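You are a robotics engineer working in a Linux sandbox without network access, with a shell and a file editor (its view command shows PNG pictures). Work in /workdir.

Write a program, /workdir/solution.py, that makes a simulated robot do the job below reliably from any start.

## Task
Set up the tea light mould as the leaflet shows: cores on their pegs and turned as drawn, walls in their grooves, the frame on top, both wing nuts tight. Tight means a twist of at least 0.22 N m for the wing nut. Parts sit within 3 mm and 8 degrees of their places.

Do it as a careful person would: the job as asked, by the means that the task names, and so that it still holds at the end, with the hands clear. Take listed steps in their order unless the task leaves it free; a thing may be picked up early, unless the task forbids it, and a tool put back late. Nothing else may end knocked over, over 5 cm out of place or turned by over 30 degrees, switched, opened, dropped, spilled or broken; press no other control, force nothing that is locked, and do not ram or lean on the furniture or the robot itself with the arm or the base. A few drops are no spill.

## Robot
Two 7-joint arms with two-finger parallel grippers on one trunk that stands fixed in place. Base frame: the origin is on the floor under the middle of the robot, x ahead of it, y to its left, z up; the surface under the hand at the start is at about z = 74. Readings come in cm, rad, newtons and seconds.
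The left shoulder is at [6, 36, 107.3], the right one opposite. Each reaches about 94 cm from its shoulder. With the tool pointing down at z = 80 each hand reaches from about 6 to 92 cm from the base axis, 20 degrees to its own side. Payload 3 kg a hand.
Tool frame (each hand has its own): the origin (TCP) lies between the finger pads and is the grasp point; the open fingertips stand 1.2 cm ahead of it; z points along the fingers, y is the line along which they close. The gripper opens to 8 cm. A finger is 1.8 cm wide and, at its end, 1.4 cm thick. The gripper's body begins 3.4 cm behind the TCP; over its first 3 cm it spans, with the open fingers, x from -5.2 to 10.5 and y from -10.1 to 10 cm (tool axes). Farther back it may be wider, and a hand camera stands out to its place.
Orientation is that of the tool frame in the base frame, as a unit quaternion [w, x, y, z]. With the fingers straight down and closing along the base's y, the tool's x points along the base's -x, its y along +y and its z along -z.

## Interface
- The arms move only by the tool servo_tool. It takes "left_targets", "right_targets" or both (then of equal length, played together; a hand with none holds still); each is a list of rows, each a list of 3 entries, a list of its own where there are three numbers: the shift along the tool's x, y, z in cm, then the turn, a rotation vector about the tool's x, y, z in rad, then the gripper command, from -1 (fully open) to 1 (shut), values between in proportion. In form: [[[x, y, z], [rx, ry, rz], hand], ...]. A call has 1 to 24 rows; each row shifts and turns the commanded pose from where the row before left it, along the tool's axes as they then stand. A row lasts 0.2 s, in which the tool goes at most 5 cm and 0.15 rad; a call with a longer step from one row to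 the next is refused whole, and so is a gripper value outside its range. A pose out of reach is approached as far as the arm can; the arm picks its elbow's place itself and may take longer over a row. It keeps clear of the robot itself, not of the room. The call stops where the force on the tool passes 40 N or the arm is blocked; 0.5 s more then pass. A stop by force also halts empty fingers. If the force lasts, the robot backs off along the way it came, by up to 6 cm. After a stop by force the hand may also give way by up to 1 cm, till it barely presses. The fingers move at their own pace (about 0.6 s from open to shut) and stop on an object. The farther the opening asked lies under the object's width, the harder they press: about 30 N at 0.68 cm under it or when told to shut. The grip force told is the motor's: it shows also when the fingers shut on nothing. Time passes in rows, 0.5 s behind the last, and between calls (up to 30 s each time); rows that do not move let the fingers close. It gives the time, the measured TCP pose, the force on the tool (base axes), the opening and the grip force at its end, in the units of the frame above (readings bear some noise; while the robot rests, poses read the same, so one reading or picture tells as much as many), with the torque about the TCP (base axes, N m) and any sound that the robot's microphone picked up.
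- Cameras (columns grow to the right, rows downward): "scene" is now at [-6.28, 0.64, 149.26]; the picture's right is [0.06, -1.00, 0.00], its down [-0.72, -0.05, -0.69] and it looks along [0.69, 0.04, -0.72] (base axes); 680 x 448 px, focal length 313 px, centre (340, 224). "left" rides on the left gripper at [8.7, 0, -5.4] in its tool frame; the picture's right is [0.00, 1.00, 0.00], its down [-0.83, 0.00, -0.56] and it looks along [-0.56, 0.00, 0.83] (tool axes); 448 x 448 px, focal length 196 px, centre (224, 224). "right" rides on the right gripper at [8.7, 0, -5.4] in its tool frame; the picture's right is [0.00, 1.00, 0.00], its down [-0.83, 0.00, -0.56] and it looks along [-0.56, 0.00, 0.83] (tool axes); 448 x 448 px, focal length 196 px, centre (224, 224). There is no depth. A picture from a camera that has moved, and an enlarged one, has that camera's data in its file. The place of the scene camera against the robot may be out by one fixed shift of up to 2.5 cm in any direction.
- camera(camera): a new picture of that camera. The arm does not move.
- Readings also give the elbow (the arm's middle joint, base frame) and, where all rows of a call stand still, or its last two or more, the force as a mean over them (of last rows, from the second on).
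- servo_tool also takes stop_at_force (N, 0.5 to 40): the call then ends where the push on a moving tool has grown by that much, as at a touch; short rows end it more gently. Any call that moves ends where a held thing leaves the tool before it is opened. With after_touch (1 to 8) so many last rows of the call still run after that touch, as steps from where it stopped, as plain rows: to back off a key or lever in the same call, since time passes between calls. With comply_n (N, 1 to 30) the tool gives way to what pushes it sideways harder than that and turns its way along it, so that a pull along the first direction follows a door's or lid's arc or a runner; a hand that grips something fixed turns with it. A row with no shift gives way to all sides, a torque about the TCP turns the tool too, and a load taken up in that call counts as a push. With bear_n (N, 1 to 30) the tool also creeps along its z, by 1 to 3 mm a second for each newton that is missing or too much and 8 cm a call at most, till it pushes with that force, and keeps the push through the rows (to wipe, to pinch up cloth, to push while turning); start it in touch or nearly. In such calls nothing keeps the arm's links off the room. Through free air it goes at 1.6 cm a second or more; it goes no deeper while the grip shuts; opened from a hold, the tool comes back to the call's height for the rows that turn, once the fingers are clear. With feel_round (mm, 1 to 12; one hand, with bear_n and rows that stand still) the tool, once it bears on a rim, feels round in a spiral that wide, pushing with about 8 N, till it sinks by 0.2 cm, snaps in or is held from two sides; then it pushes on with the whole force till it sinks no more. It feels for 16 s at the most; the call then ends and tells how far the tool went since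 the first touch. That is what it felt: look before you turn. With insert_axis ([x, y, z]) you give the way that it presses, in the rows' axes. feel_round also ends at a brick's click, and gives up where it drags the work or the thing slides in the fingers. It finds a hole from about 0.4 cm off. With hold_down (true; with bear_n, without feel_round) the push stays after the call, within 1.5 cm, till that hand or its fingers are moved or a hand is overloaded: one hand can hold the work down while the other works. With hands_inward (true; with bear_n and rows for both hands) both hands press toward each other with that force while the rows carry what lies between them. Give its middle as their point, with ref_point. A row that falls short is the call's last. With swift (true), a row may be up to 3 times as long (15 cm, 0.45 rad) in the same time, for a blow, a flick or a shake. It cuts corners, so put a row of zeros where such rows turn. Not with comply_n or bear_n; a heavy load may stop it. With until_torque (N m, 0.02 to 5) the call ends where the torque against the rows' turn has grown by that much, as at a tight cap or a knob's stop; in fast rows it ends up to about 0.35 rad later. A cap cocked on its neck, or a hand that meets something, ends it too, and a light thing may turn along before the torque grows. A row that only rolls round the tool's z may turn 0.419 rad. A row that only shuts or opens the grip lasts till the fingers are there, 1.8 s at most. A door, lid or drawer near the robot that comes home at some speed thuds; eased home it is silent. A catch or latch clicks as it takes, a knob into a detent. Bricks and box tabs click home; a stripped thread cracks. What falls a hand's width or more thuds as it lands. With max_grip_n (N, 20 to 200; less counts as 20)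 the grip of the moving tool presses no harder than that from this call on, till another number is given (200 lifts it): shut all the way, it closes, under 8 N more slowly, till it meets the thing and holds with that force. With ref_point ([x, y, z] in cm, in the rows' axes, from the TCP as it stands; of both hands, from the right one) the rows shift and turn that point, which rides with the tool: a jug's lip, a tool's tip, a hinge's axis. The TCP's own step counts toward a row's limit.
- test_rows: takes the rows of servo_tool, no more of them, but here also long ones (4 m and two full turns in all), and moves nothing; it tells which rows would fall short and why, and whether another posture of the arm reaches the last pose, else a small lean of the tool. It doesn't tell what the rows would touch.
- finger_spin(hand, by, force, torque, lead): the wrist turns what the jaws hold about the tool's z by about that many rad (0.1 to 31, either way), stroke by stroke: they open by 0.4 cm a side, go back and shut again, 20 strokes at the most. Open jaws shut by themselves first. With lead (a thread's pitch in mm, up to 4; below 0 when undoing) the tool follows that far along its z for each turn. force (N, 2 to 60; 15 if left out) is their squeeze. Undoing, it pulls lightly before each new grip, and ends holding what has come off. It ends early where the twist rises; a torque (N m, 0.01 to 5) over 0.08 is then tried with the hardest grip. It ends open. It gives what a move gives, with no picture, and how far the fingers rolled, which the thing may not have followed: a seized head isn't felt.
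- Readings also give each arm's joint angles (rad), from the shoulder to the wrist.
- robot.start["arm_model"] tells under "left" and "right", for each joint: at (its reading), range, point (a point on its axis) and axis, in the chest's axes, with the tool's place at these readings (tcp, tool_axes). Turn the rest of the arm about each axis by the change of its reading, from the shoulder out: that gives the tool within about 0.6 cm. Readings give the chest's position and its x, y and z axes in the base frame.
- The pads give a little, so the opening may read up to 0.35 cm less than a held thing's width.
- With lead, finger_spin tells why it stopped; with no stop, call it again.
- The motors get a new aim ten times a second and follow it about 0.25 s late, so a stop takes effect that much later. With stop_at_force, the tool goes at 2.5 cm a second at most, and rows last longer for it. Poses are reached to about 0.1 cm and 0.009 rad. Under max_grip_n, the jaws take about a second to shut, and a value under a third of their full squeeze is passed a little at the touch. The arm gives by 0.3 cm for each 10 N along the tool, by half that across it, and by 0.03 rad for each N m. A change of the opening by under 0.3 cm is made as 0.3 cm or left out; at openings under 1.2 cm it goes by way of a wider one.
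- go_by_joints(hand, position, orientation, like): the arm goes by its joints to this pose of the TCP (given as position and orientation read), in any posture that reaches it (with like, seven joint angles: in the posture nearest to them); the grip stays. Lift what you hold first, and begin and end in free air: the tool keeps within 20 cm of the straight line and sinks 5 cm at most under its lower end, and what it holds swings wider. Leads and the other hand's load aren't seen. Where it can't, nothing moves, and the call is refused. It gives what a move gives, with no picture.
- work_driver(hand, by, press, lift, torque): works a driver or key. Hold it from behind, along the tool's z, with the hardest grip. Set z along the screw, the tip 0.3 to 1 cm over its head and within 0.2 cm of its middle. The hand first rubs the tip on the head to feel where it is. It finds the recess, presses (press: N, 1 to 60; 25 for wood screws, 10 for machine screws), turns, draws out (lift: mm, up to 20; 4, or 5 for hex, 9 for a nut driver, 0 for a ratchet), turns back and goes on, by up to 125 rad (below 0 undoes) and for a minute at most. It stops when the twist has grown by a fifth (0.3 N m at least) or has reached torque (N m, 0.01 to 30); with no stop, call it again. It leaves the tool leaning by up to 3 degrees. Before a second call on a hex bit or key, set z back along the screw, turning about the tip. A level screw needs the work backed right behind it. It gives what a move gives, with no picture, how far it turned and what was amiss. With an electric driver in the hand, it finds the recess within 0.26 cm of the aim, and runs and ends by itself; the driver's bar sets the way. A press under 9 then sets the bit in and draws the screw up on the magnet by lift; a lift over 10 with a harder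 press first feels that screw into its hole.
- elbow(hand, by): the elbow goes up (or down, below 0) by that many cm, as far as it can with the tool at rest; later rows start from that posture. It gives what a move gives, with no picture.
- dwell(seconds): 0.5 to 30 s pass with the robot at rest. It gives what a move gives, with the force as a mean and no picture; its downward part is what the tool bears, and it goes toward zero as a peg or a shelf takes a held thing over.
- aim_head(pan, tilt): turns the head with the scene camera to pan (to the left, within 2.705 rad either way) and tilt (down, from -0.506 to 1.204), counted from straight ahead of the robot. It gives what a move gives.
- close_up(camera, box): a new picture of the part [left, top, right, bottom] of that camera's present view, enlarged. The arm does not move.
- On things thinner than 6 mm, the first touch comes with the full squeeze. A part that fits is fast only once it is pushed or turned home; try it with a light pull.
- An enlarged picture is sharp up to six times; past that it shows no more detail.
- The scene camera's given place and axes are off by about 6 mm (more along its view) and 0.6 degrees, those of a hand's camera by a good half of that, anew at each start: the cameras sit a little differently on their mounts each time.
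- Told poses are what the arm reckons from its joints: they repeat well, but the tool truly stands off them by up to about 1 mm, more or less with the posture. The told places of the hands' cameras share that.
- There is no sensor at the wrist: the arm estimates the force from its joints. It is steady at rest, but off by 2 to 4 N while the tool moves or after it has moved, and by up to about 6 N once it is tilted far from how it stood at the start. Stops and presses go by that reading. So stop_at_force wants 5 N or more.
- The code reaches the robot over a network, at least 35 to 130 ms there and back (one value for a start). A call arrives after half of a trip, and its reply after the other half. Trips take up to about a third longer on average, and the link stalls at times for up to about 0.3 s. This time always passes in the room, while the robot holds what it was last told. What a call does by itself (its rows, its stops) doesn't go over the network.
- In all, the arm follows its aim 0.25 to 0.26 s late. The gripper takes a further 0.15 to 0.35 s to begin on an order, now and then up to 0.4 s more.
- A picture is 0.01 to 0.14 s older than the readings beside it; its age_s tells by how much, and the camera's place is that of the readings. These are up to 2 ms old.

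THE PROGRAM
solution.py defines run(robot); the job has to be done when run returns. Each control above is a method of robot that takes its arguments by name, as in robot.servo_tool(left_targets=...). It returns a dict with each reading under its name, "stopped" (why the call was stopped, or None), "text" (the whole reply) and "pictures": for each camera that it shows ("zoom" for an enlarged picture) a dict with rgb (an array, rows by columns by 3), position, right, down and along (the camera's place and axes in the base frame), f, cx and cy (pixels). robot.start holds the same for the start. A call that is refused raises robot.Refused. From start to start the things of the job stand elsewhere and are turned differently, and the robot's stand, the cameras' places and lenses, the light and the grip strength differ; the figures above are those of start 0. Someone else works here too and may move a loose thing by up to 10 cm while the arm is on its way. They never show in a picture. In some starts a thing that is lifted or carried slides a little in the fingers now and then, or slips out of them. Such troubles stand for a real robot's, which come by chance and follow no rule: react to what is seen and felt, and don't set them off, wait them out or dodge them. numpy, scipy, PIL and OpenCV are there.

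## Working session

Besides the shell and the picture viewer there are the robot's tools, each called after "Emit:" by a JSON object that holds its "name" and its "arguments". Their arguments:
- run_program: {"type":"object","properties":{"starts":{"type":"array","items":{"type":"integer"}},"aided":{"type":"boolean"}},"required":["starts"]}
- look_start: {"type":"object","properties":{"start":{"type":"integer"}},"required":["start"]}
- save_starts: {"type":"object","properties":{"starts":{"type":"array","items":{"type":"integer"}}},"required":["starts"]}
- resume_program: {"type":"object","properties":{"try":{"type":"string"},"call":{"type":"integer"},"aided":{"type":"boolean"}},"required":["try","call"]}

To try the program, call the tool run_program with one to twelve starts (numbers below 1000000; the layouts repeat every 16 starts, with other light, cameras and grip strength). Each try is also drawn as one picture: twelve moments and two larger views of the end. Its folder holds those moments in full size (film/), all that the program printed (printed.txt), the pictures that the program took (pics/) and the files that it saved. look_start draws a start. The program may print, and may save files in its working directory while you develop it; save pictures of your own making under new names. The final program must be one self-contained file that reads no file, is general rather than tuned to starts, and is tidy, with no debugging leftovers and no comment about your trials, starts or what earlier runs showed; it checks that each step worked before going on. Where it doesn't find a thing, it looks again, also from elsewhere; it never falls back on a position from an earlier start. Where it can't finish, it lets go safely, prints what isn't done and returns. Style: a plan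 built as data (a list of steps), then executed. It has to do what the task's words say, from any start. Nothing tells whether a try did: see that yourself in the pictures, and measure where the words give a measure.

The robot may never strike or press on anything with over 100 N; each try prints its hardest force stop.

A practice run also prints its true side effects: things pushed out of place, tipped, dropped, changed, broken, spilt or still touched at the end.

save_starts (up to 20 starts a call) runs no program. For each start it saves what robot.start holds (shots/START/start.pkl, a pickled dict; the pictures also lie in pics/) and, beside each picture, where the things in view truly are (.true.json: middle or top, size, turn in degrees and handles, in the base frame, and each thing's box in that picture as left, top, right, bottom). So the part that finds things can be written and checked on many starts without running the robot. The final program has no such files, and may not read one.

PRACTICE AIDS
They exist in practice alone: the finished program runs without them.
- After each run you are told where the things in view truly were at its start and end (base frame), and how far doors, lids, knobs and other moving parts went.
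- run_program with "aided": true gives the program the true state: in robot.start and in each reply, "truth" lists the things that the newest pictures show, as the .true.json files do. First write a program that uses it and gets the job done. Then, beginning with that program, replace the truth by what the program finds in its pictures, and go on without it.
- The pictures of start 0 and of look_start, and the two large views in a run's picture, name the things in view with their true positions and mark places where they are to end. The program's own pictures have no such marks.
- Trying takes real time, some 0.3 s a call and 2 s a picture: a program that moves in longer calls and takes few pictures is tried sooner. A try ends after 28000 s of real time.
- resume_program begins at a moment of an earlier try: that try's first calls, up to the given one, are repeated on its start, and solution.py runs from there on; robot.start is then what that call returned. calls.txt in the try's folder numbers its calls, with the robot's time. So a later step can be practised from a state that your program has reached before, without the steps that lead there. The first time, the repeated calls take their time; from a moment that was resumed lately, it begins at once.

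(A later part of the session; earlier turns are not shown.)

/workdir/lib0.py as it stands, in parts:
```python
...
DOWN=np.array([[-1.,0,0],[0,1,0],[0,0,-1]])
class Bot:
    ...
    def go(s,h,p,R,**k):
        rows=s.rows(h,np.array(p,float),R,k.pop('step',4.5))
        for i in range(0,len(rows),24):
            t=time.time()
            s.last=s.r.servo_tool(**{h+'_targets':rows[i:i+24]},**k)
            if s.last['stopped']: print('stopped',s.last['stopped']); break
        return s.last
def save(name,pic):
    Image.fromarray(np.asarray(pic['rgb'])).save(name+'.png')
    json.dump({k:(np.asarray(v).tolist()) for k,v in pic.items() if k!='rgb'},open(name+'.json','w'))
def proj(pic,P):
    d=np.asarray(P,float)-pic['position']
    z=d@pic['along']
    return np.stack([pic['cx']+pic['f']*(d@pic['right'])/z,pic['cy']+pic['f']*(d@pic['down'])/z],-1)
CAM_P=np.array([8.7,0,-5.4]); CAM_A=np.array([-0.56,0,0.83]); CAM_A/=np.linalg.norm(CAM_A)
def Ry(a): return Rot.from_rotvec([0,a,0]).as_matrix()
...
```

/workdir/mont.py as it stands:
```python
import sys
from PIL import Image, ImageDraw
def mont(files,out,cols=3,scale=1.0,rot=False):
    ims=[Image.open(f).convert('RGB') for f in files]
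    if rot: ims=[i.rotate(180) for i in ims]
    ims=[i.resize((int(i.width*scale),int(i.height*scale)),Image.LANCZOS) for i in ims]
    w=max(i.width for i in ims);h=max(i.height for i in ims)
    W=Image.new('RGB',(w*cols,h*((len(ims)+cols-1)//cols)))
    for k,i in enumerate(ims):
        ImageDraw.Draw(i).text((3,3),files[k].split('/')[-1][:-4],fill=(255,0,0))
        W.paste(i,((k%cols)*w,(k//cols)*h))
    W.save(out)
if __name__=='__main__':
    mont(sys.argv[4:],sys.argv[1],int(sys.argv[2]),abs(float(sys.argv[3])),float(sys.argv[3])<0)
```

View /workdir/pics/a.png

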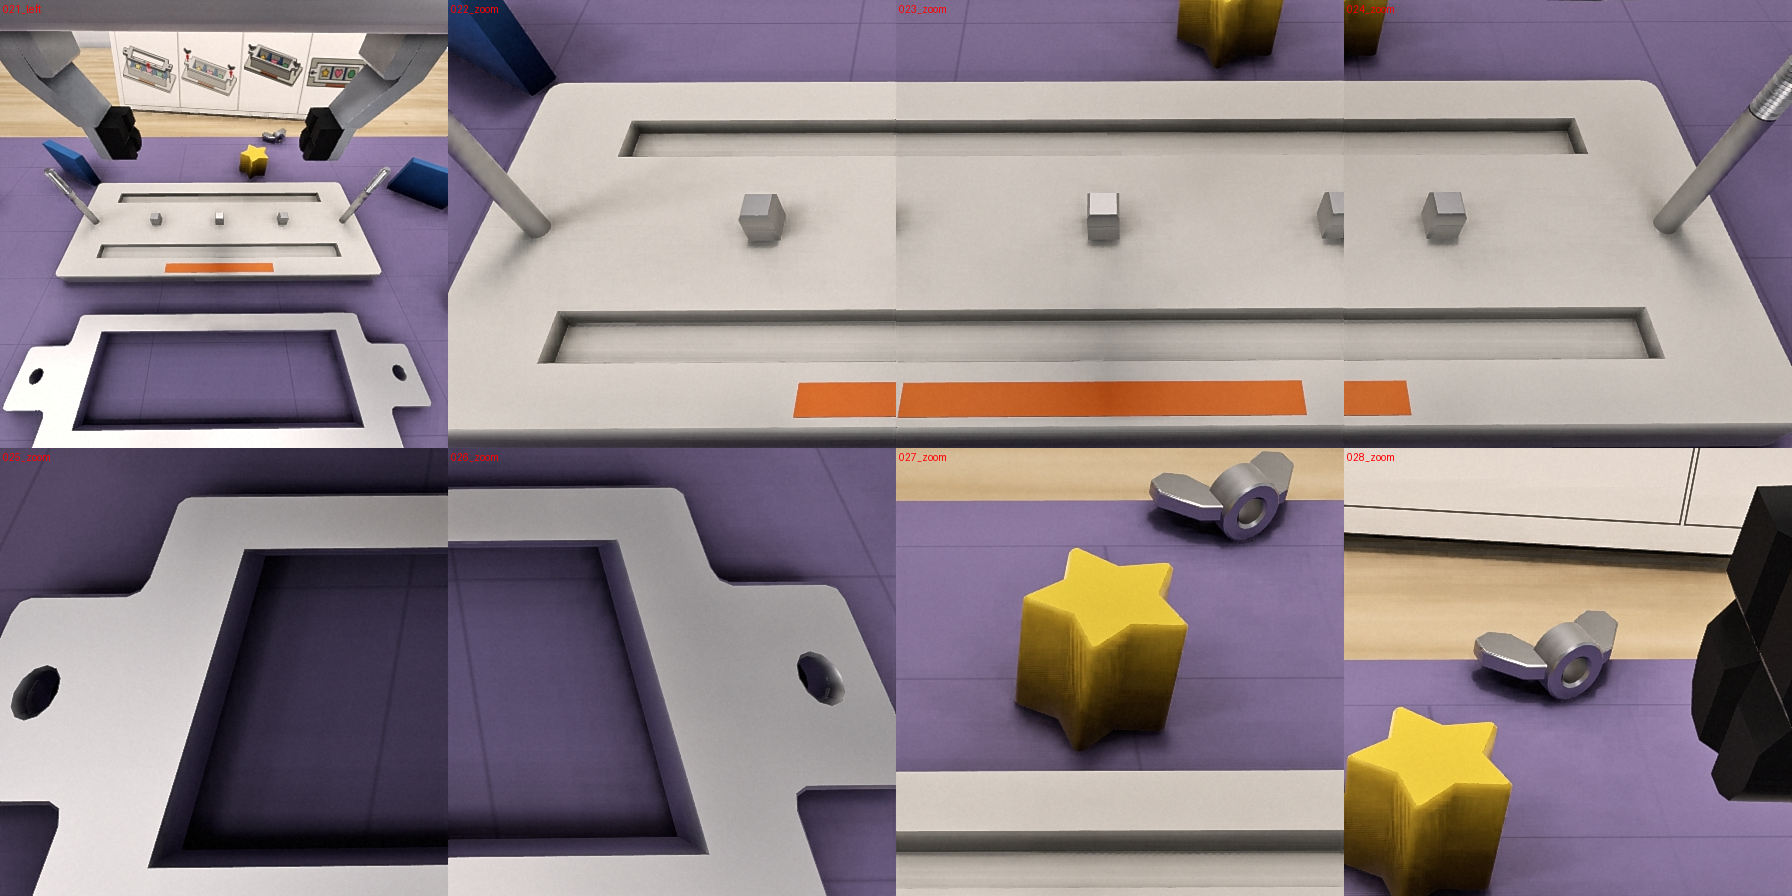

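View /workdir/runs/004_start1/film.png

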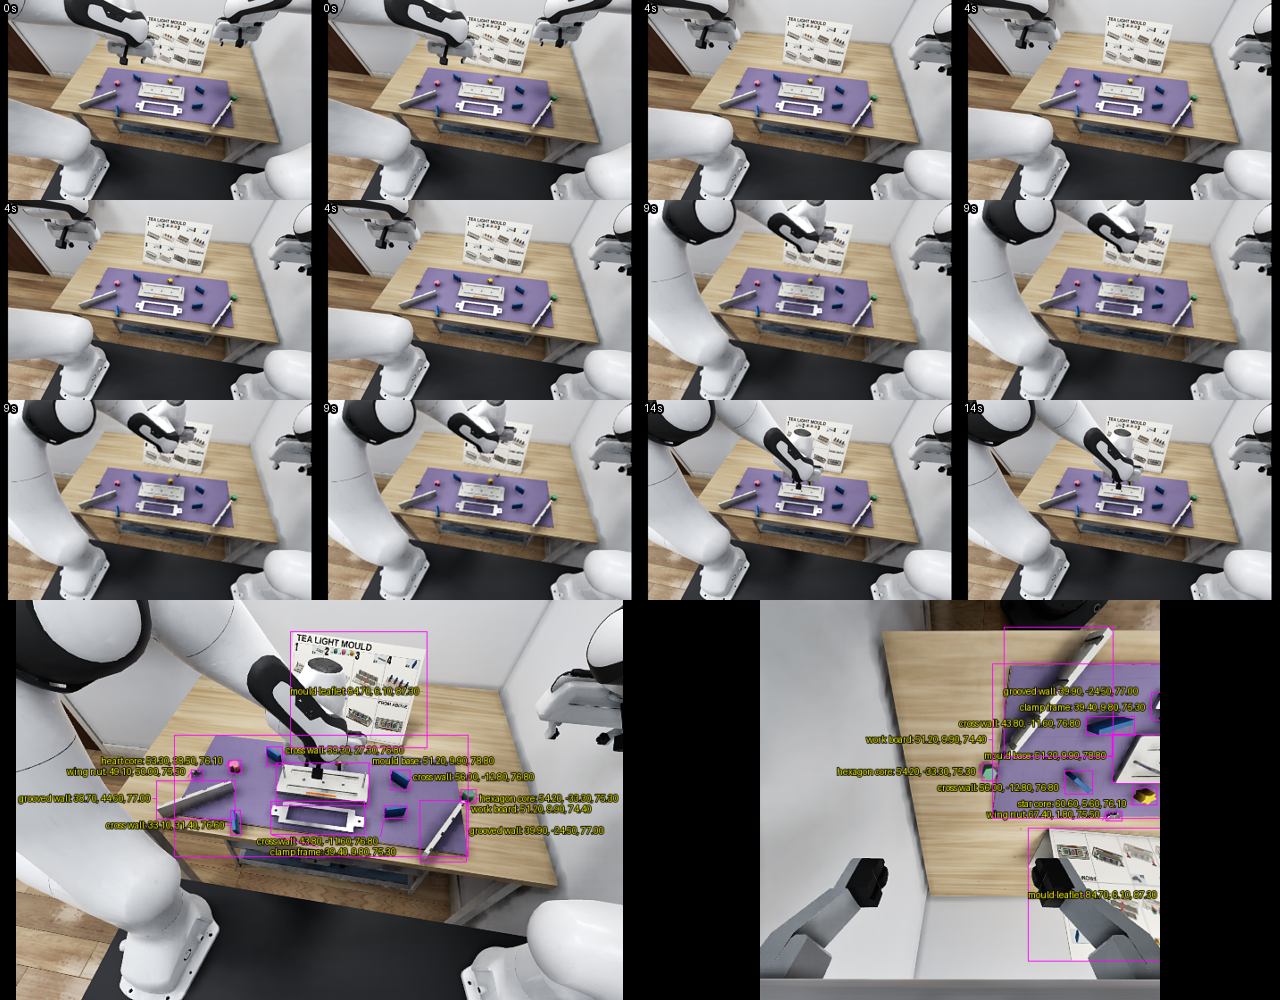

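```bash
cd /workdir; cat lib0.py > solution.py; cat >> solution.py <<'E'
import cv2
def back(pic,uv,z):
    uv=np.asarray(uv,float)
    d=pic['along']+((uv[...,:1]-pic['cx'])*pic['right']+(uv[...,1:]-pic['cy'])*pic['down'])/pic['f']
    return pic['position']+d*((z-pic['position'][2])/d[...,2:])
def run(robot):
    b=Bot(robot)
    T={}
    def note(r):
        for t in r['truth']: T[(t['name'],tuple(t['centre']))]=t
        return r
    note(robot.start)
    b.go('left',[45,50,110],DOWN)
    b.go('right',[45,-42,110],DOWN)
    pic=note(robot.camera(camera='scene'))['pictures']['scene']
    save('scene',pic)
    c=[t for t in T.values() if t['name']=='work board'][0]['centre']
    uv=proj(pic,[[c[0]+33,c[1]+32,102],[c[0]+33,c[1]-32,102],[c[0]+20,c[1]+32,74],[c[0]+20,c[1]-32,74]])
    save('leaf',note(robot.close_up(camera='scene',box=[int(uv[:,0].min()),max(0,int(uv[:,1].min())),int(uv[:,0].max()),int(uv[:,1].max())]))['pictures']['zoom'])
    for h,sg in (('left',1),('right',-1)):
        for k,dy in enumerate((32,10)):
            R=Ry(0.35)@DOWN
            p=np.array([c[0]-2,c[1]+sg*dy,112])-R@CAM_P
            b.go(h,p,R)
            save(f'{h}{k}',note(robot.camera(camera=h))['pictures'][h])
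        b.go(h,[45,46*sg,110],DOWN)
    json.dump(list(T.values()),open('truth.json','w'))
E
```

```text
(no output)
```

Emit:
{"name": "run_program", "arguments": {"starts": [0,2,9], "aided": true}}

```text
start 0: the program ran to its end; ended at 19 s after 14 calls; force stops 0; side effects: none; picture: runs/005_start0/film.png
truly, at the start (base frame, cm): mould base middle [76.6, 14.8, 78.8], turned -89.0 degrees; star core middle [56.2, -14.4, 76.1], turned -103.0 degrees; heart core middle [65.1, 6.3, 76.1], turned 27.0 degrees; hexagon core middle [47.6, -16.1, 76.1], turned -161.0 degrees; grooved wall middle [72.4, 41.7, 77.0], turned 21.0 degrees; grooved wall middle [72.8, -30.7, 77.0], turned -60.0 degrees; cross wall middle [51.8, 5.0, 76.8], turned -179.0 degrees; cross wall middle [51.0, 45.5, 76.8], turned 55.0 degrees; cross wall middle [68.8, -0.5, 76.8], turned 19.0 degrees; cross wall middle [71.7, -6.7, 76.8], turned -91.0 degrees; clamp frame middle [55.7, 16.1, 75.3], turned -5.0 degrees; wing nut middle [45.7, 35.7, 75.5], turned -167.0 degrees; wing nut middle [60.6, -20.1, 75.5], turned 19.0 degrees; work board middle [63.4, 9.9, 74.4], turned -89.0 degrees
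truly, at the end (base frame, cm): mould base middle [76.6, 14.8, 78.8], turned -89.0 degrees; star core middle [56.2, -14.4, 76.1], turned -103.0 degrees; heart core middle [65.1, 6.3, 76.1], turned 27.0 degrees; hexagon core middle [47.6, -16.1, 76.1], turned -161.0 degrees; grooved wall middle [72.4, 41.7, 77.0], turned 21.0 degrees; grooved wall middle [72.8, -30.7, 77.0], turned -60.0 degrees; cross wall middle [51.8, 5.0, 76.8], turned -179.0 degrees; cross wall middle [51.0, 45.5, 76.8], turned 55.0 degrees; cross wall middle [68.8, -0.5, 76.8], turned 19.0 degrees; cross wall middle [71.7, -6.7, 76.8], turned -91.0 degrees; clamp frame middle [55.7, 16.1, 75.3], turned -5.0 degrees; wing nut middle [45.7, 35.7, 75.5], turned -167.0 degrees; wing nut middle [60.6, -20.1, 75.5], turned 19.0 degrees

start 2: the program ran to its end; ended at 19 s after 14 calls; force stops 0; side effects: none; picture: runs/005_start2/film.png
truly, at the start (base frame, cm): mould base middle [51.6, 0.8, 78.8], turned -89.0 degrees; star core middle [38.9, -34.3, 76.1], turned 137.0 degrees; heart core middle [56.4, 40.6, 76.1], turned 89.0 degrees; hexagon core middle [45.3, -36.9, 76.1], turned 8.0 degrees; grooved wall middle [64.5, 15.3, 77.0], turned -55.0 degrees; grooved wall middle [59.0, -40.1, 77.0], turned 105.0 degrees; cross wall middle [30.8, 20.8, 74.5], turned -157.0 degrees; cross wall middle [61.6, 35.6, 76.8], turned -150.0 degrees; cross wall middle [61.8, -20.5, 76.8], turned 144.0 degrees; cross wall middle [66.5, -10.6, 76.8], turned 144.0 degrees; clamp frame middle [39.8, 0.6, 75.3], turned -89.0 degrees; wing nut middle [44.5, 25.0, 75.5], turned -64.0 degrees; wing nut middle [50.1, -41.8, 74.6], turned -44.0 degrees; work board middle [51.6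, 0.8, 74.4], turned -89.0 degrees; mould leaflet middle [84.5, -10.5, 87.3], turned -85.0 degrees
truly, at the end (base frame, cm): mould base middle [51.6, 0.8, 78.8], turned -89.0 degrees; star core middle [38.9, -34.3, 76.1], turned 137.0 degrees; heart core middle [56.4, 40.6, 76.1], turned 89.0 degrees; hexagon core middle [45.3, -36.9, 76.1], turned 8.0 degrees; grooved wall middle [64.5, 15.3, 77.0], turned -55.0 degrees; grooved wall middle [59.0, -40.1, 77.0], turned 105.0 degrees; cross wall middle [30.8, 20.8, 74.5], turned -157.0 degrees; cross wall middle [61.6, 35.6, 76.8], turned -150.0 degrees; cross wall middle [61.8, -20.5, 76.8], turned 144.0 degrees; cross wall middle [66.5, -10.6, 76.8], turned 144.0 degrees; clamp frame middle [39.8, 0.6, 75.3], turned -89.0 degrees; wing nut middle [44.5, 25.0, 75.5], turned -64.0 degrees; wing nut middle [50.1, -41.8, 74.6], turned -44.0 degrees

start 9: the program ran to its end; ended at 19 s after 14 calls; force stops 1, the hardest at 40 N; side effects: none; picture: runs/005_start9/film.png
truly, at the start (base frame, cm): mould base middle [60.4, 8.1, 78.8], turned 63.0 degrees; star core middle [32.1, -9.5, 75.4], turned -87.0 degrees; heart core middle [37.6, 31.3, 76.1], turned -77.0 degrees; hexagon core middle [42.8, -30.0, 76.1], turned -78.0 degrees; grooved wall middle [43.3, 38.4, 77.0], turned 1.0 degrees; grooved wall middle [55.1, -21.5, 77.0], turned -13.0 degrees; cross wall middle [62.3, 40.9, 76.8], turned 177.0 degrees; cross wall middle [58.5, 34.1, 76.8], turned -117.0 degrees; cross wall middle [56.8, -31.0, 76.8], turned 60.0 degrees; cross wall middle [67.5, -8.5, 76.8], turned -88.0 degrees; clamp frame middle [39.9, 7.4, 75.3], turned -90.0 degrees; wing nut middle [45.3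, 45.6, 75.5], turned -128.0 degrees; wing nut middle [48.0, -12.6, 75.5], turned -108.0 degrees; mould leaflet middle [83.8, 16.3, 87.3], turned -92.0 degrees; work board middle [51.7, 7.4, 74.4], turned -90.0 degrees
truly, at the end (base frame, cm): mould base middle [60.4, 8.1, 78.8], turned 63.0 degrees; star core middle [32.1, -9.5, 75.4], turned -87.0 degrees; heart core middle [37.6, 31.3, 76.1], turned -77.0 degrees; hexagon core middle [42.8, -30.0, 76.1], turned -78.0 degrees; grooved wall middle [43.3, 38.4, 77.0], turned 1.0 degrees; grooved wall middle [55.1, -21.5, 77.0], turned -13.0 degrees; cross wall middle [62.3, 40.9, 76.8], turned 177.0 degrees; cross wall middle [58.5, 34.1, 76.8], turned -117.0 degrees; cross wall middle [56.8, -31.0, 76.8], turned 60.0 degrees; cross wall middle [67.5, -8.5, 76.8], turned -88.0 degrees; clamp frame middle [39.9, 7.4, 75.3], turned -90.0 degrees; wing nut middle [45.3, 45.6, 75.5], turned -128.0 degrees; wing nut middle [48.0, -12.6, 75.5], turned -108.0 degrees
stopped stopped in row 10 (right hand): the force on the tool passed its limit at 40 N (the readings are from after the stop); the commanded pose is now the measured one
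```

```bash
ls /workdir/runs /workdir/runs/*start9
```

```text
/workdir/runs:
002_start1
003_start1
004_start1
005_start0
005_start2
005_start9

/workdir/runs/005_start9:
calls.txt
film
film.png
leaf.json
leaf.png
left0.json
left0.png
left1.json
left1.png
pics
printed.txt
right0.json
right0.png
right1.json
right1.png
scene.json
scene.png
solution.py
truth.json
```

View /workdir/runs/005_start9/film.png

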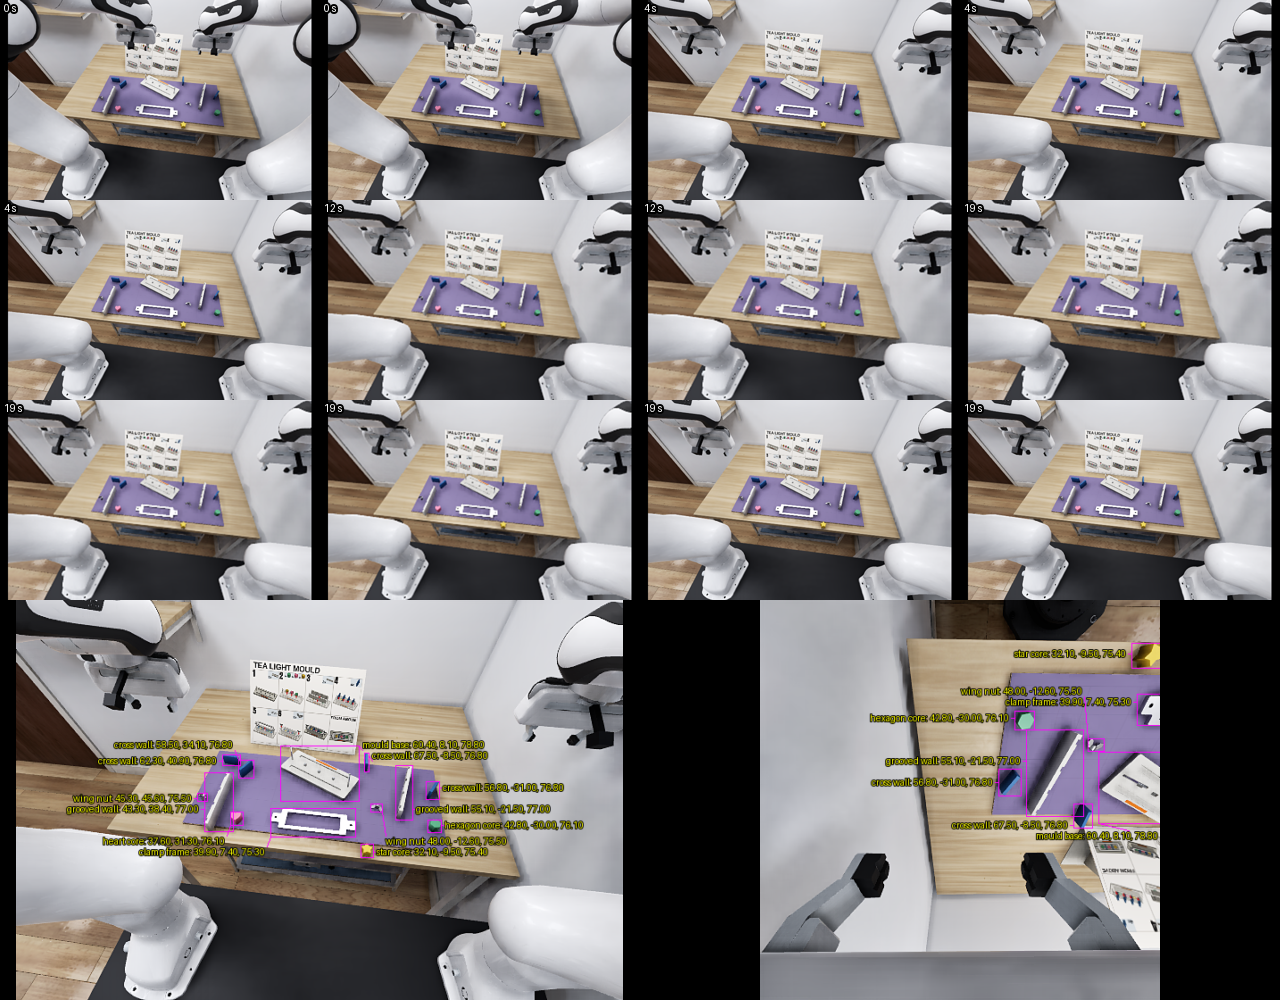

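```bash
cd /workdir; cat runs/005_start9/calls.txt; P=runs/005_start9; python3 mont.py pics/a.png 4 -1 $P/left0.png $P/left1.png $P/right1.png $P/right0.png
```

```text
1 2.2 s servo_tool
2 4.3 s servo_tool
3 4.3 s camera
4 4.5 s close_up
5 6.8 s servo_tool
6 6.8 s camera
7 9.2 s servo_tool
8 9.3 s camera
9 12.1 s servo_tool
10 13.7 s servo_tool
11 13.7 s camera
12 16.1 s servo_tool
13 16.2 s camera
14 19.1 s servo_tool
```

View /workdir/pics/a.png

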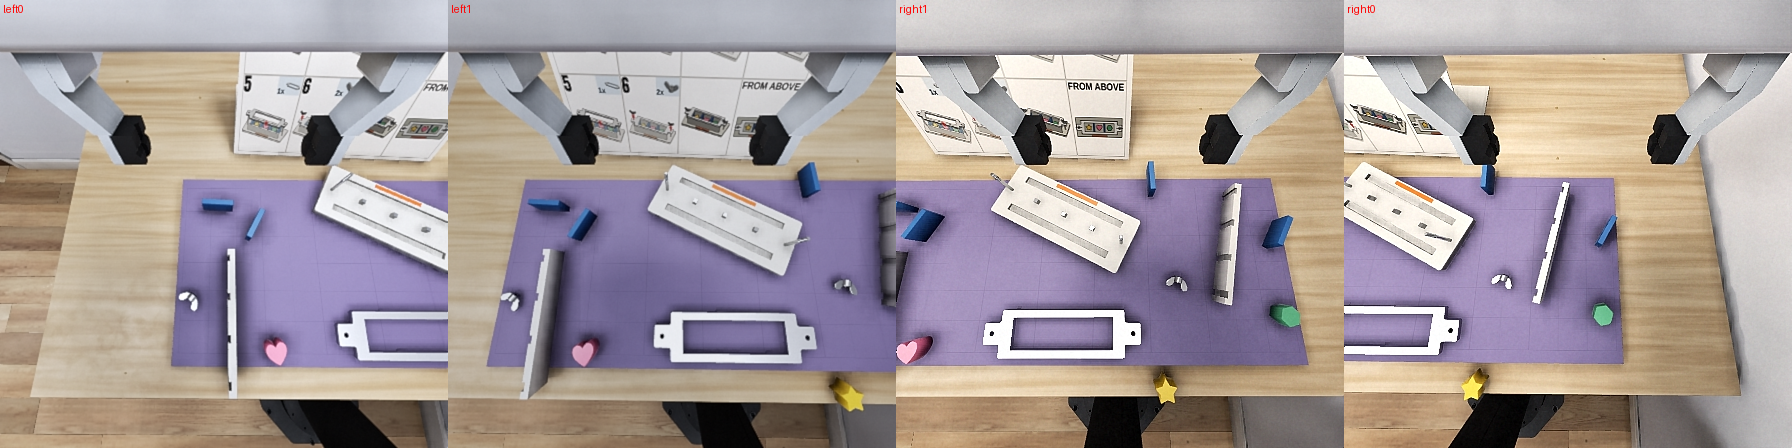

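```bash
cd /workdir; sed -i "s/\[45,-42,110\]/[45,-36,110]/; s/\[45,46\*sg,110\]/[45,7+43*sg,110]/" solution.py; grep -n "110" solution.py
```

```text
55:    b.go('left',[45,50,110],DOWN)
56:    b.go('right',[45,-36,110],DOWN)
68:        b.go(h,[45,7+43*sg,110],DOWN)
```

Emit:
{"name": "run_program", "arguments": {"starts": [1,3,4,5,6,7,8], "aided": true}}

```text
start 1: the program ran to its end; ended at 20 s after 14 calls; force stops 0; side effects: none; picture: runs/006_start1/film.png
truly, at the start (base frame, cm): mould base middle [51.2, 9.9, 78.8], turned -90.0 degrees; star core middle [60.6, 5.6, 76.1], turned -142.0 degrees; heart core middle [53.3, 38.5, 76.1], turned 87.0 degrees; hexagon core middle [54.2, -33.3, 75.3], turned -141.0 degrees; grooved wall middle [38.7, 44.6, 77.0], turned -53.0 degrees; grooved wall middle [39.9, -24.5, 77.0], turned 149.0 degrees; cross wall middle [59.3, 27.3, 76.8], turned 150.0 degrees; cross wall middle [33.1, 31.4, 76.6], turned -69.0 degrees; cross wall middle [56.0, -12.8, 76.8], turned -36.0 degrees; cross wall middle [43.8, -11.6, 76.8], turned -162.0 degrees; clamp frame middle [39.4, 9.8, 75.3], turned -90.0 degrees; wing nut middle [49.1, 50.0, 75.5], turned -30.0 degrees; wing nut middle [67.4, 1.8, 75.5], turned 110.0 degrees; work board middle [51.2, 9.9, 74.4], turned -90.0 degrees; mould leaflet middle [84.7, 6.1, 87.3], turned -96.0 degrees
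truly, at the end (base frame, cm): mould base middle [51.2, 9.9, 78.8], turned -90.0 degrees; star core middle [60.6, 5.6, 76.1], turned -142.0 degrees; heart core middle [53.3, 38.5, 76.1], turned 87.0 degrees; hexagon core middle [54.2, -33.3, 75.3], turned -141.0 degrees; grooved wall middle [38.7, 44.6, 77.0], turned -53.0 degrees; grooved wall middle [39.9, -24.5, 77.0], turned 149.0 degrees; cross wall middle [59.3, 27.3, 76.8], turned 150.0 degrees; cross wall middle [33.1, 31.4, 76.6], turned -69.0 degrees; cross wall middle [56.0, -12.8, 76.8], turned -36.0 degrees; cross wall middle [43.8, -11.6, 76.8], turned -162.0 degrees; clamp frame middle [39.4, 9.8, 75.3], turned -90.0 degrees; wing nut middle [49.1, 50.0, 75.5], turned -30.0 degrees; wing nut middle [67.4, 1.8, 75.5], turned 110.0 degrees

start 3: the program ran to its end; ended at 19 s after 14 calls; force stops 0; side effects: none; picture: runs/006_start3/film.png
truly, at the start (base frame, cm): mould base middle [54.8, 3.0, 78.8], turned -90.0 degrees; star core middle [65.2, -0.7, 76.1], turned -21.0 degrees; heart core middle [66.1, 20.1, 76.1], turned -89.0 degrees; hexagon core middle [42.6, -21.6, 76.1], turned 159.0 degrees; grooved wall middle [49.0, 41.9, 77.0], turned 144.0 degrees; grooved wall middle [56.5, -37.1, 77.0], turned 19.0 degrees; cross wall middle [61.0, 37.6, 76.8], turned -149.0 degrees; cross wall middle [58.1, 21.5, 76.8], turned 105.0 degrees; cross wall middle [49.6, -15.2, 76.8], turned -35.0 degrees; cross wall middle [70.0, -6.1, 76.8], turned -88.0 degrees; clamp frame middle [43.0, 2.9, 75.3], turned -90.0 degrees; wing nut middle [66.0, 29.6, 75.5], turned 1.0 degrees; wing nut middle [57.9, -17.5, 75.5], turned -121.0 degrees; work board middle [54.8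, 3.0, 74.4], turned -90.0 degrees; mould leaflet middle [91.9, 9.4, 87.3], turned -100.0 degrees
truly, at the end (base frame, cm): mould base middle [54.8, 3.0, 78.8], turned -90.0 degrees; star core middle [65.2, -0.7, 76.1], turned -21.0 degrees; heart core middle [66.1, 20.1, 76.1], turned -89.0 degrees; hexagon core middle [42.6, -21.6, 76.1], turned 159.0 degrees; grooved wall middle [49.0, 41.9, 77.0], turned 144.0 degrees; grooved wall middle [56.5, -37.1, 77.0], turned 19.0 degrees; cross wall middle [61.0, 37.6, 76.8], turned -149.0 degrees; cross wall middle [58.1, 21.5, 76.8], turned 105.0 degrees; cross wall middle [49.6, -15.2, 76.8], turned -35.0 degrees; cross wall middle [70.0, -6.1, 76.8], turned -88.0 degrees; clamp frame middle [43.0, 2.9, 75.3], turned -90.0 degrees; wing nut middle [66.0, 29.6, 75.5], turned 1.0 degrees; wing nut middle [57.9, -17.5, 75.5], turned -121.0 degrees

start 4: the program ran to its end; ended at 17 s after 14 calls; force stops 0; side effects: none; picture: runs/006_start4/film.png
truly, at the start (base frame, cm): mould base middle [60.3, 8.6, 78.8], turned -88.0 degrees; star core middle [69.1, -29.5, 76.1], turned 158.0 degrees; heart core middle [76.4, 16.1, 76.1], turned -68.0 degrees; hexagon core middle [41.5, -7.2, 75.3], turned 91.0 degrees; grooved wall middle [67.3, 27.5, 77.0], turned 173.0 degrees; grooved wall middle [47.0, -27.5, 77.0], turned -92.0 degrees; cross wall middle [55.2, 34.0, 76.8], turned -16.0 degrees; cross wall middle [68.7, 18.5, 76.8], turned -143.0 degrees; cross wall middle [80.0, -15.0, 76.5], turned -114.0 degrees; cross wall middle [58.9, -17.2, 76.8], turned -170.0 degrees; clamp frame middle [48.5, 8.2, 75.3], turned -88.0 degrees; wing nut middle [68.3, 9.7, 75.5], turned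 58.0 degrees; wing nut middle [63.3, -14.5, 75.5], turned 4.0 degrees; work board middle [60.3, 8.6, 74.4], turned -88.0 degrees
truly, at the end (base frame, cm): mould base middle [60.3, 8.6, 78.8], turned -88.0 degrees; star core middle [69.1, -29.5, 76.1], turned 158.0 degrees; heart core middle [76.4, 16.1, 76.1], turned -68.0 degrees; hexagon core middle [41.5, -7.2, 75.3], turned 91.0 degrees; grooved wall middle [67.3, 27.5, 77.0], turned 173.0 degrees; grooved wall middle [47.0, -27.5, 77.0], turned -92.0 degrees; cross wall middle [55.2, 34.0, 76.8], turned -16.0 degrees; cross wall middle [68.7, 18.5, 76.8], turned -143.0 degrees; cross wall middle [80.0, -15.0, 76.5], turned -114.0 degrees; cross wall middle [58.9, -17.2, 76.8], turned -170.0 degrees; clamp frame middle [48.5, 8.2, 75.3], turned -88.0 degrees; wing nut middle [68.3, 9.7, 75.5], turned 58.0 degrees; wing nut middle [63.3, -14.5, 75.5], turned 4.0 degrees

start 5: the program ran to its end; ended at 21 s after 14 calls; force stops 0; side effects: none; picture: runs/006_start5/film.png
truly, at the start (base frame, cm): mould base middle [65.6, 0.0, 78.8], turned -90.0 degrees; star core middle [77.1, -7.8, 76.1], turned -111.0 degrees; heart core middle [74.6, 8.0, 76.1], turned 1.0 degrees; hexagon core middle [69.0, -37.9, 76.1], turned 145.0 degrees; grooved wall middle [66.0, 39.1, 77.0], turned -32.0 degrees; grooved wall middle [53.7, -31.9, 77.0], turned 87.0 degrees; cross wall middle [69.1, 21.9, 76.8], turned -108.0 degrees; cross wall middle [56.1, 21.0, 76.8], turned 119.0 degrees; cross wall middle [76.0, -19.9, 76.8], turned -46.0 degrees; cross wall middle [64.3, -27.7, 76.8], turned 27.0 degrees; clamp frame middle [53.8, 0.0, 75.3], turned -90.0 degrees; wing nut middle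 [48.6, 22.0, 75.5], turned -52.0 degrees; wing nut middle [69.5, -28.3, 75.5], turned -117.0 degrees; work board middle [65.6, 0.0, 74.4], turned -90.0 degrees
truly, at the end (base frame, cm): mould base middle [65.6, 0.0, 78.8], turned -90.0 degrees; star core middle [77.1, -7.8, 76.1], turned -111.0 degrees; heart core middle [74.6, 8.0, 76.1], turned 1.0 degrees; hexagon core middle [69.0, -37.9, 76.1], turned 145.0 degrees; grooved wall middle [66.0, 39.1, 77.0], turned -32.0 degrees; grooved wall middle [53.7, -31.9, 77.0], turned 87.0 degrees; cross wall middle [69.1, 21.9, 76.8], turned -108.0 degrees; cross wall middle [56.1, 21.0, 76.8], turned 119.0 degrees; cross wall middle [76.0, -19.9, 76.8], turned -46.0 degrees; cross wall middle [64.3, -27.7, 76.8], turned 27.0 degrees; clamp frame middle [53.8, 0.0, 75.3], turned -90.0 degrees; wing nut middle [48.6, 22.0, 75.5], turned -52.0 degrees; wing nut middle [69.5, -28.3, 75.5], turned -117.0 degrees

start 6: the program ran to its end; ended at 16 s after 14 calls; force stops 0; side effects: none; picture: runs/006_start6/film.png
truly, at the start (base frame, cm): mould base middle [48.3, 3.3, 78.8], turned -89.0 degrees; star core middle [63.9, 1.6, 76.1], turned -6.0 degrees; heart core middle [57.8, 25.8, 76.1], turned -61.0 degrees; hexagon core middle [27.3, -6.9, 75.3], turned 85.0 degrees; grooved wall middle [49.8, 34.9, 77.0], turned 1.0 degrees; grooved wall middle [55.9, -27.1, 77.0], turned 172.0 degrees; cross wall middle [46.4, 40.5, 76.8], turned 109.0 degrees; cross wall middle [34.7, 38.1, 76.8], turned -48.0 degrees; cross wall middle [38.4, -31.2, 76.8], turned -69.0 degrees; cross wall middle [28.8, -14.2, 74.5], turned 6.0 degrees; clamp frame middle [36.5, 3.1, 75.3], turned -89.0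 degrees; wing nut middle [61.1, 19.6, 75.5], turned -102.0 degrees; wing nut middle [59.8, 10.7, 75.5], turned 125.0 degrees; mould leaflet middle [78.9, 1.9, 87.3], turned -90.0 degrees; work board middle [48.3, 3.3, 74.4], turned -89.0 degrees
truly, at the end (base frame, cm): mould base middle [48.3, 3.3, 78.8], turned -89.0 degrees; star core middle [63.9, 1.6, 76.1], turned -6.0 degrees; heart core middle [57.8, 25.8, 76.1], turned -61.0 degrees; hexagon core middle [27.3, -6.9, 75.3], turned 85.0 degrees; grooved wall middle [49.8, 34.9, 77.0], turned 1.0 degrees; grooved wall middle [55.9, -27.1, 77.0], turned 172.0 degrees; cross wall middle [46.4, 40.5, 76.8], turned 109.0 degrees; cross wall middle [34.7, 38.1, 76.8], turned -48.0 degrees; cross wall middle [38.4, -31.2, 76.8], turned -69.0 degrees; cross wall middle [28.8, -14.2, 74.5], turned 6.0 degrees; clamp frame middle [36.5, 3.1, 75.3], turned -89.0 degrees; wing nut middle [61.1, 19.6, 75.5], turned -102.0 degrees; wing nut middle [59.8, 10.7, 75.5], turned 125.0 degrees

start 7: the program ran to its end; ended at 18 s after 14 calls; force stops 0; side effects: none; picture: runs/006_start7/film.png
truly, at the start (base frame, cm): mould base middle [56.2, 4.9, 78.8], turned -92.0 degrees; star core middle [38.9, -14.7, 76.1], turned -155.0 degrees; heart core middle [64.4, 44.1, 76.1], turned 151.0 degrees; hexagon core middle [64.0, -14.0, 76.1], turned 128.0 degrees; grooved wall middle [64.3, 30.8, 77.0], turned -162.0 degrees; grooved wall middle [59.1, -25.0, 77.0], turned 15.0 degrees; cross wall middle [72.1, 4.6, 76.8], turned -120.0 degrees; cross wall middle [64.5, 21.4, 76.8], turned -6.0 degrees; cross wall middle [72.1, -11.3, 76.8], turned -64.0 degrees; cross wall middle [75.0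, -4.2, 74.9], turned 179.0 degrees; clamp frame middle [44.4, 5.2, 75.3], turned -92.0 degrees; wing nut middle [72.9, 14.3, 75.5], turned -99.0 degrees; wing nut middle [42.6, -29.1, 75.5], turned -85.0 degrees; work board middle [56.2, 4.9, 74.4], turned -92.0 degrees
truly, at the end (base frame, cm): mould base middle [56.2, 4.9, 78.8], turned -92.0 degrees; star core middle [38.9, -14.7, 76.1], turned -155.0 degrees; heart core middle [64.4, 44.1, 76.1], turned 151.0 degrees; hexagon core middle [64.0, -14.0, 76.1], turned 128.0 degrees; grooved wall middle [64.3, 30.8, 77.0], turned -162.0 degrees; grooved wall middle [59.1, -25.0, 77.0], turned 15.0 degrees; cross wall middle [72.1, 4.6, 76.8], turned -120.0 degrees; cross wall middle [64.5, 21.4, 76.8], turned -6.0 degrees; cross wall middle [72.1, -11.3, 76.8], turned -64.0 degrees; cross wall middle [75.0, -4.2, 74.9], turned 179.0 degrees; clamp frame middle [44.4, 5.2, 75.3], turned -92.0 degrees; wing nut middle [72.9, 14.3, 75.5], turned -99.0 degrees; wing nut middle [42.6, -29.1, 75.5], turned -85.0 degrees

start 8: the program ran to its end; ended at 19 s after 14 calls; force stops 0; side effects: none; picture: runs/006_start8/film.png
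truly, at the start (base frame, cm): mould base middle [52.9, 4.3, 78.8], turned -93.0 degrees; star core middle [34.1, -11.8, 75.9], turned 153.0 degrees; heart core middle [51.8, 23.9, 76.1], turned -133.0 degrees; hexagon core middle [56.1, -33.5, 76.1], turned -129.0 degrees; grooved wall middle [63.4, 17.8, 77.0], turned -85.0 degrees; grooved wall middle [48.0, -27.9, 77.0], turned -79.0 degrees; cross wall middle [61.0, 31.1, 76.8], turned 71.0 degrees; cross wall middle [53.2, 41.9, 76.8], turned -151.0 degrees; cross wall middle [58.4, -16.7, 76.8], turned -14.0 degrees; cross wall middle [35.8, -21.6, 76.8], turned 24.0 degrees; clamp frame middle [41.1, 5.0, 75.3], turned -93.0 degrees; wing nut middle [39.2, 38.4, 75.5], turned -40.0 degrees; wing nut middle [67.1, -1.5, 75.5], turned -85.0 degrees; work board middle [52.9, 4.3, 74.4], turned -93.0 degrees
truly, at the end (base frame, cm): mould base middle [52.9, 4.3, 78.8], turned -93.0 degrees; star core middle [34.1, -11.8, 75.9], turned 153.0 degrees; heart core middle [51.8, 23.9, 76.1], turned -133.0 degrees; hexagon core middle [56.1, -33.5, 76.1], turned -129.0 degrees; grooved wall middle [63.4, 17.8, 77.0], turned -85.0 degrees; grooved wall middle [48.0, -27.9, 77.0], turned -79.0 degrees; cross wall middle [61.0, 31.1, 76.8], turned 71.0 degrees; cross wall middle [53.2, 41.9, 76.8], turned -151.0 degrees; cross wall middle [58.4, -16.7, 76.8], turned -14.0 degrees; cross wall middle [35.8, -21.6, 76.8], turned 24.0 degrees; clamp frame middle [41.1, 5.0, 75.3], turned -93.0 degrees; wing nut middle [39.2, 38.4, 75.5], turned -40.0 degrees; wing nut middle [67.1, -1.5, 75.5], turned -85.0 degrees
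```

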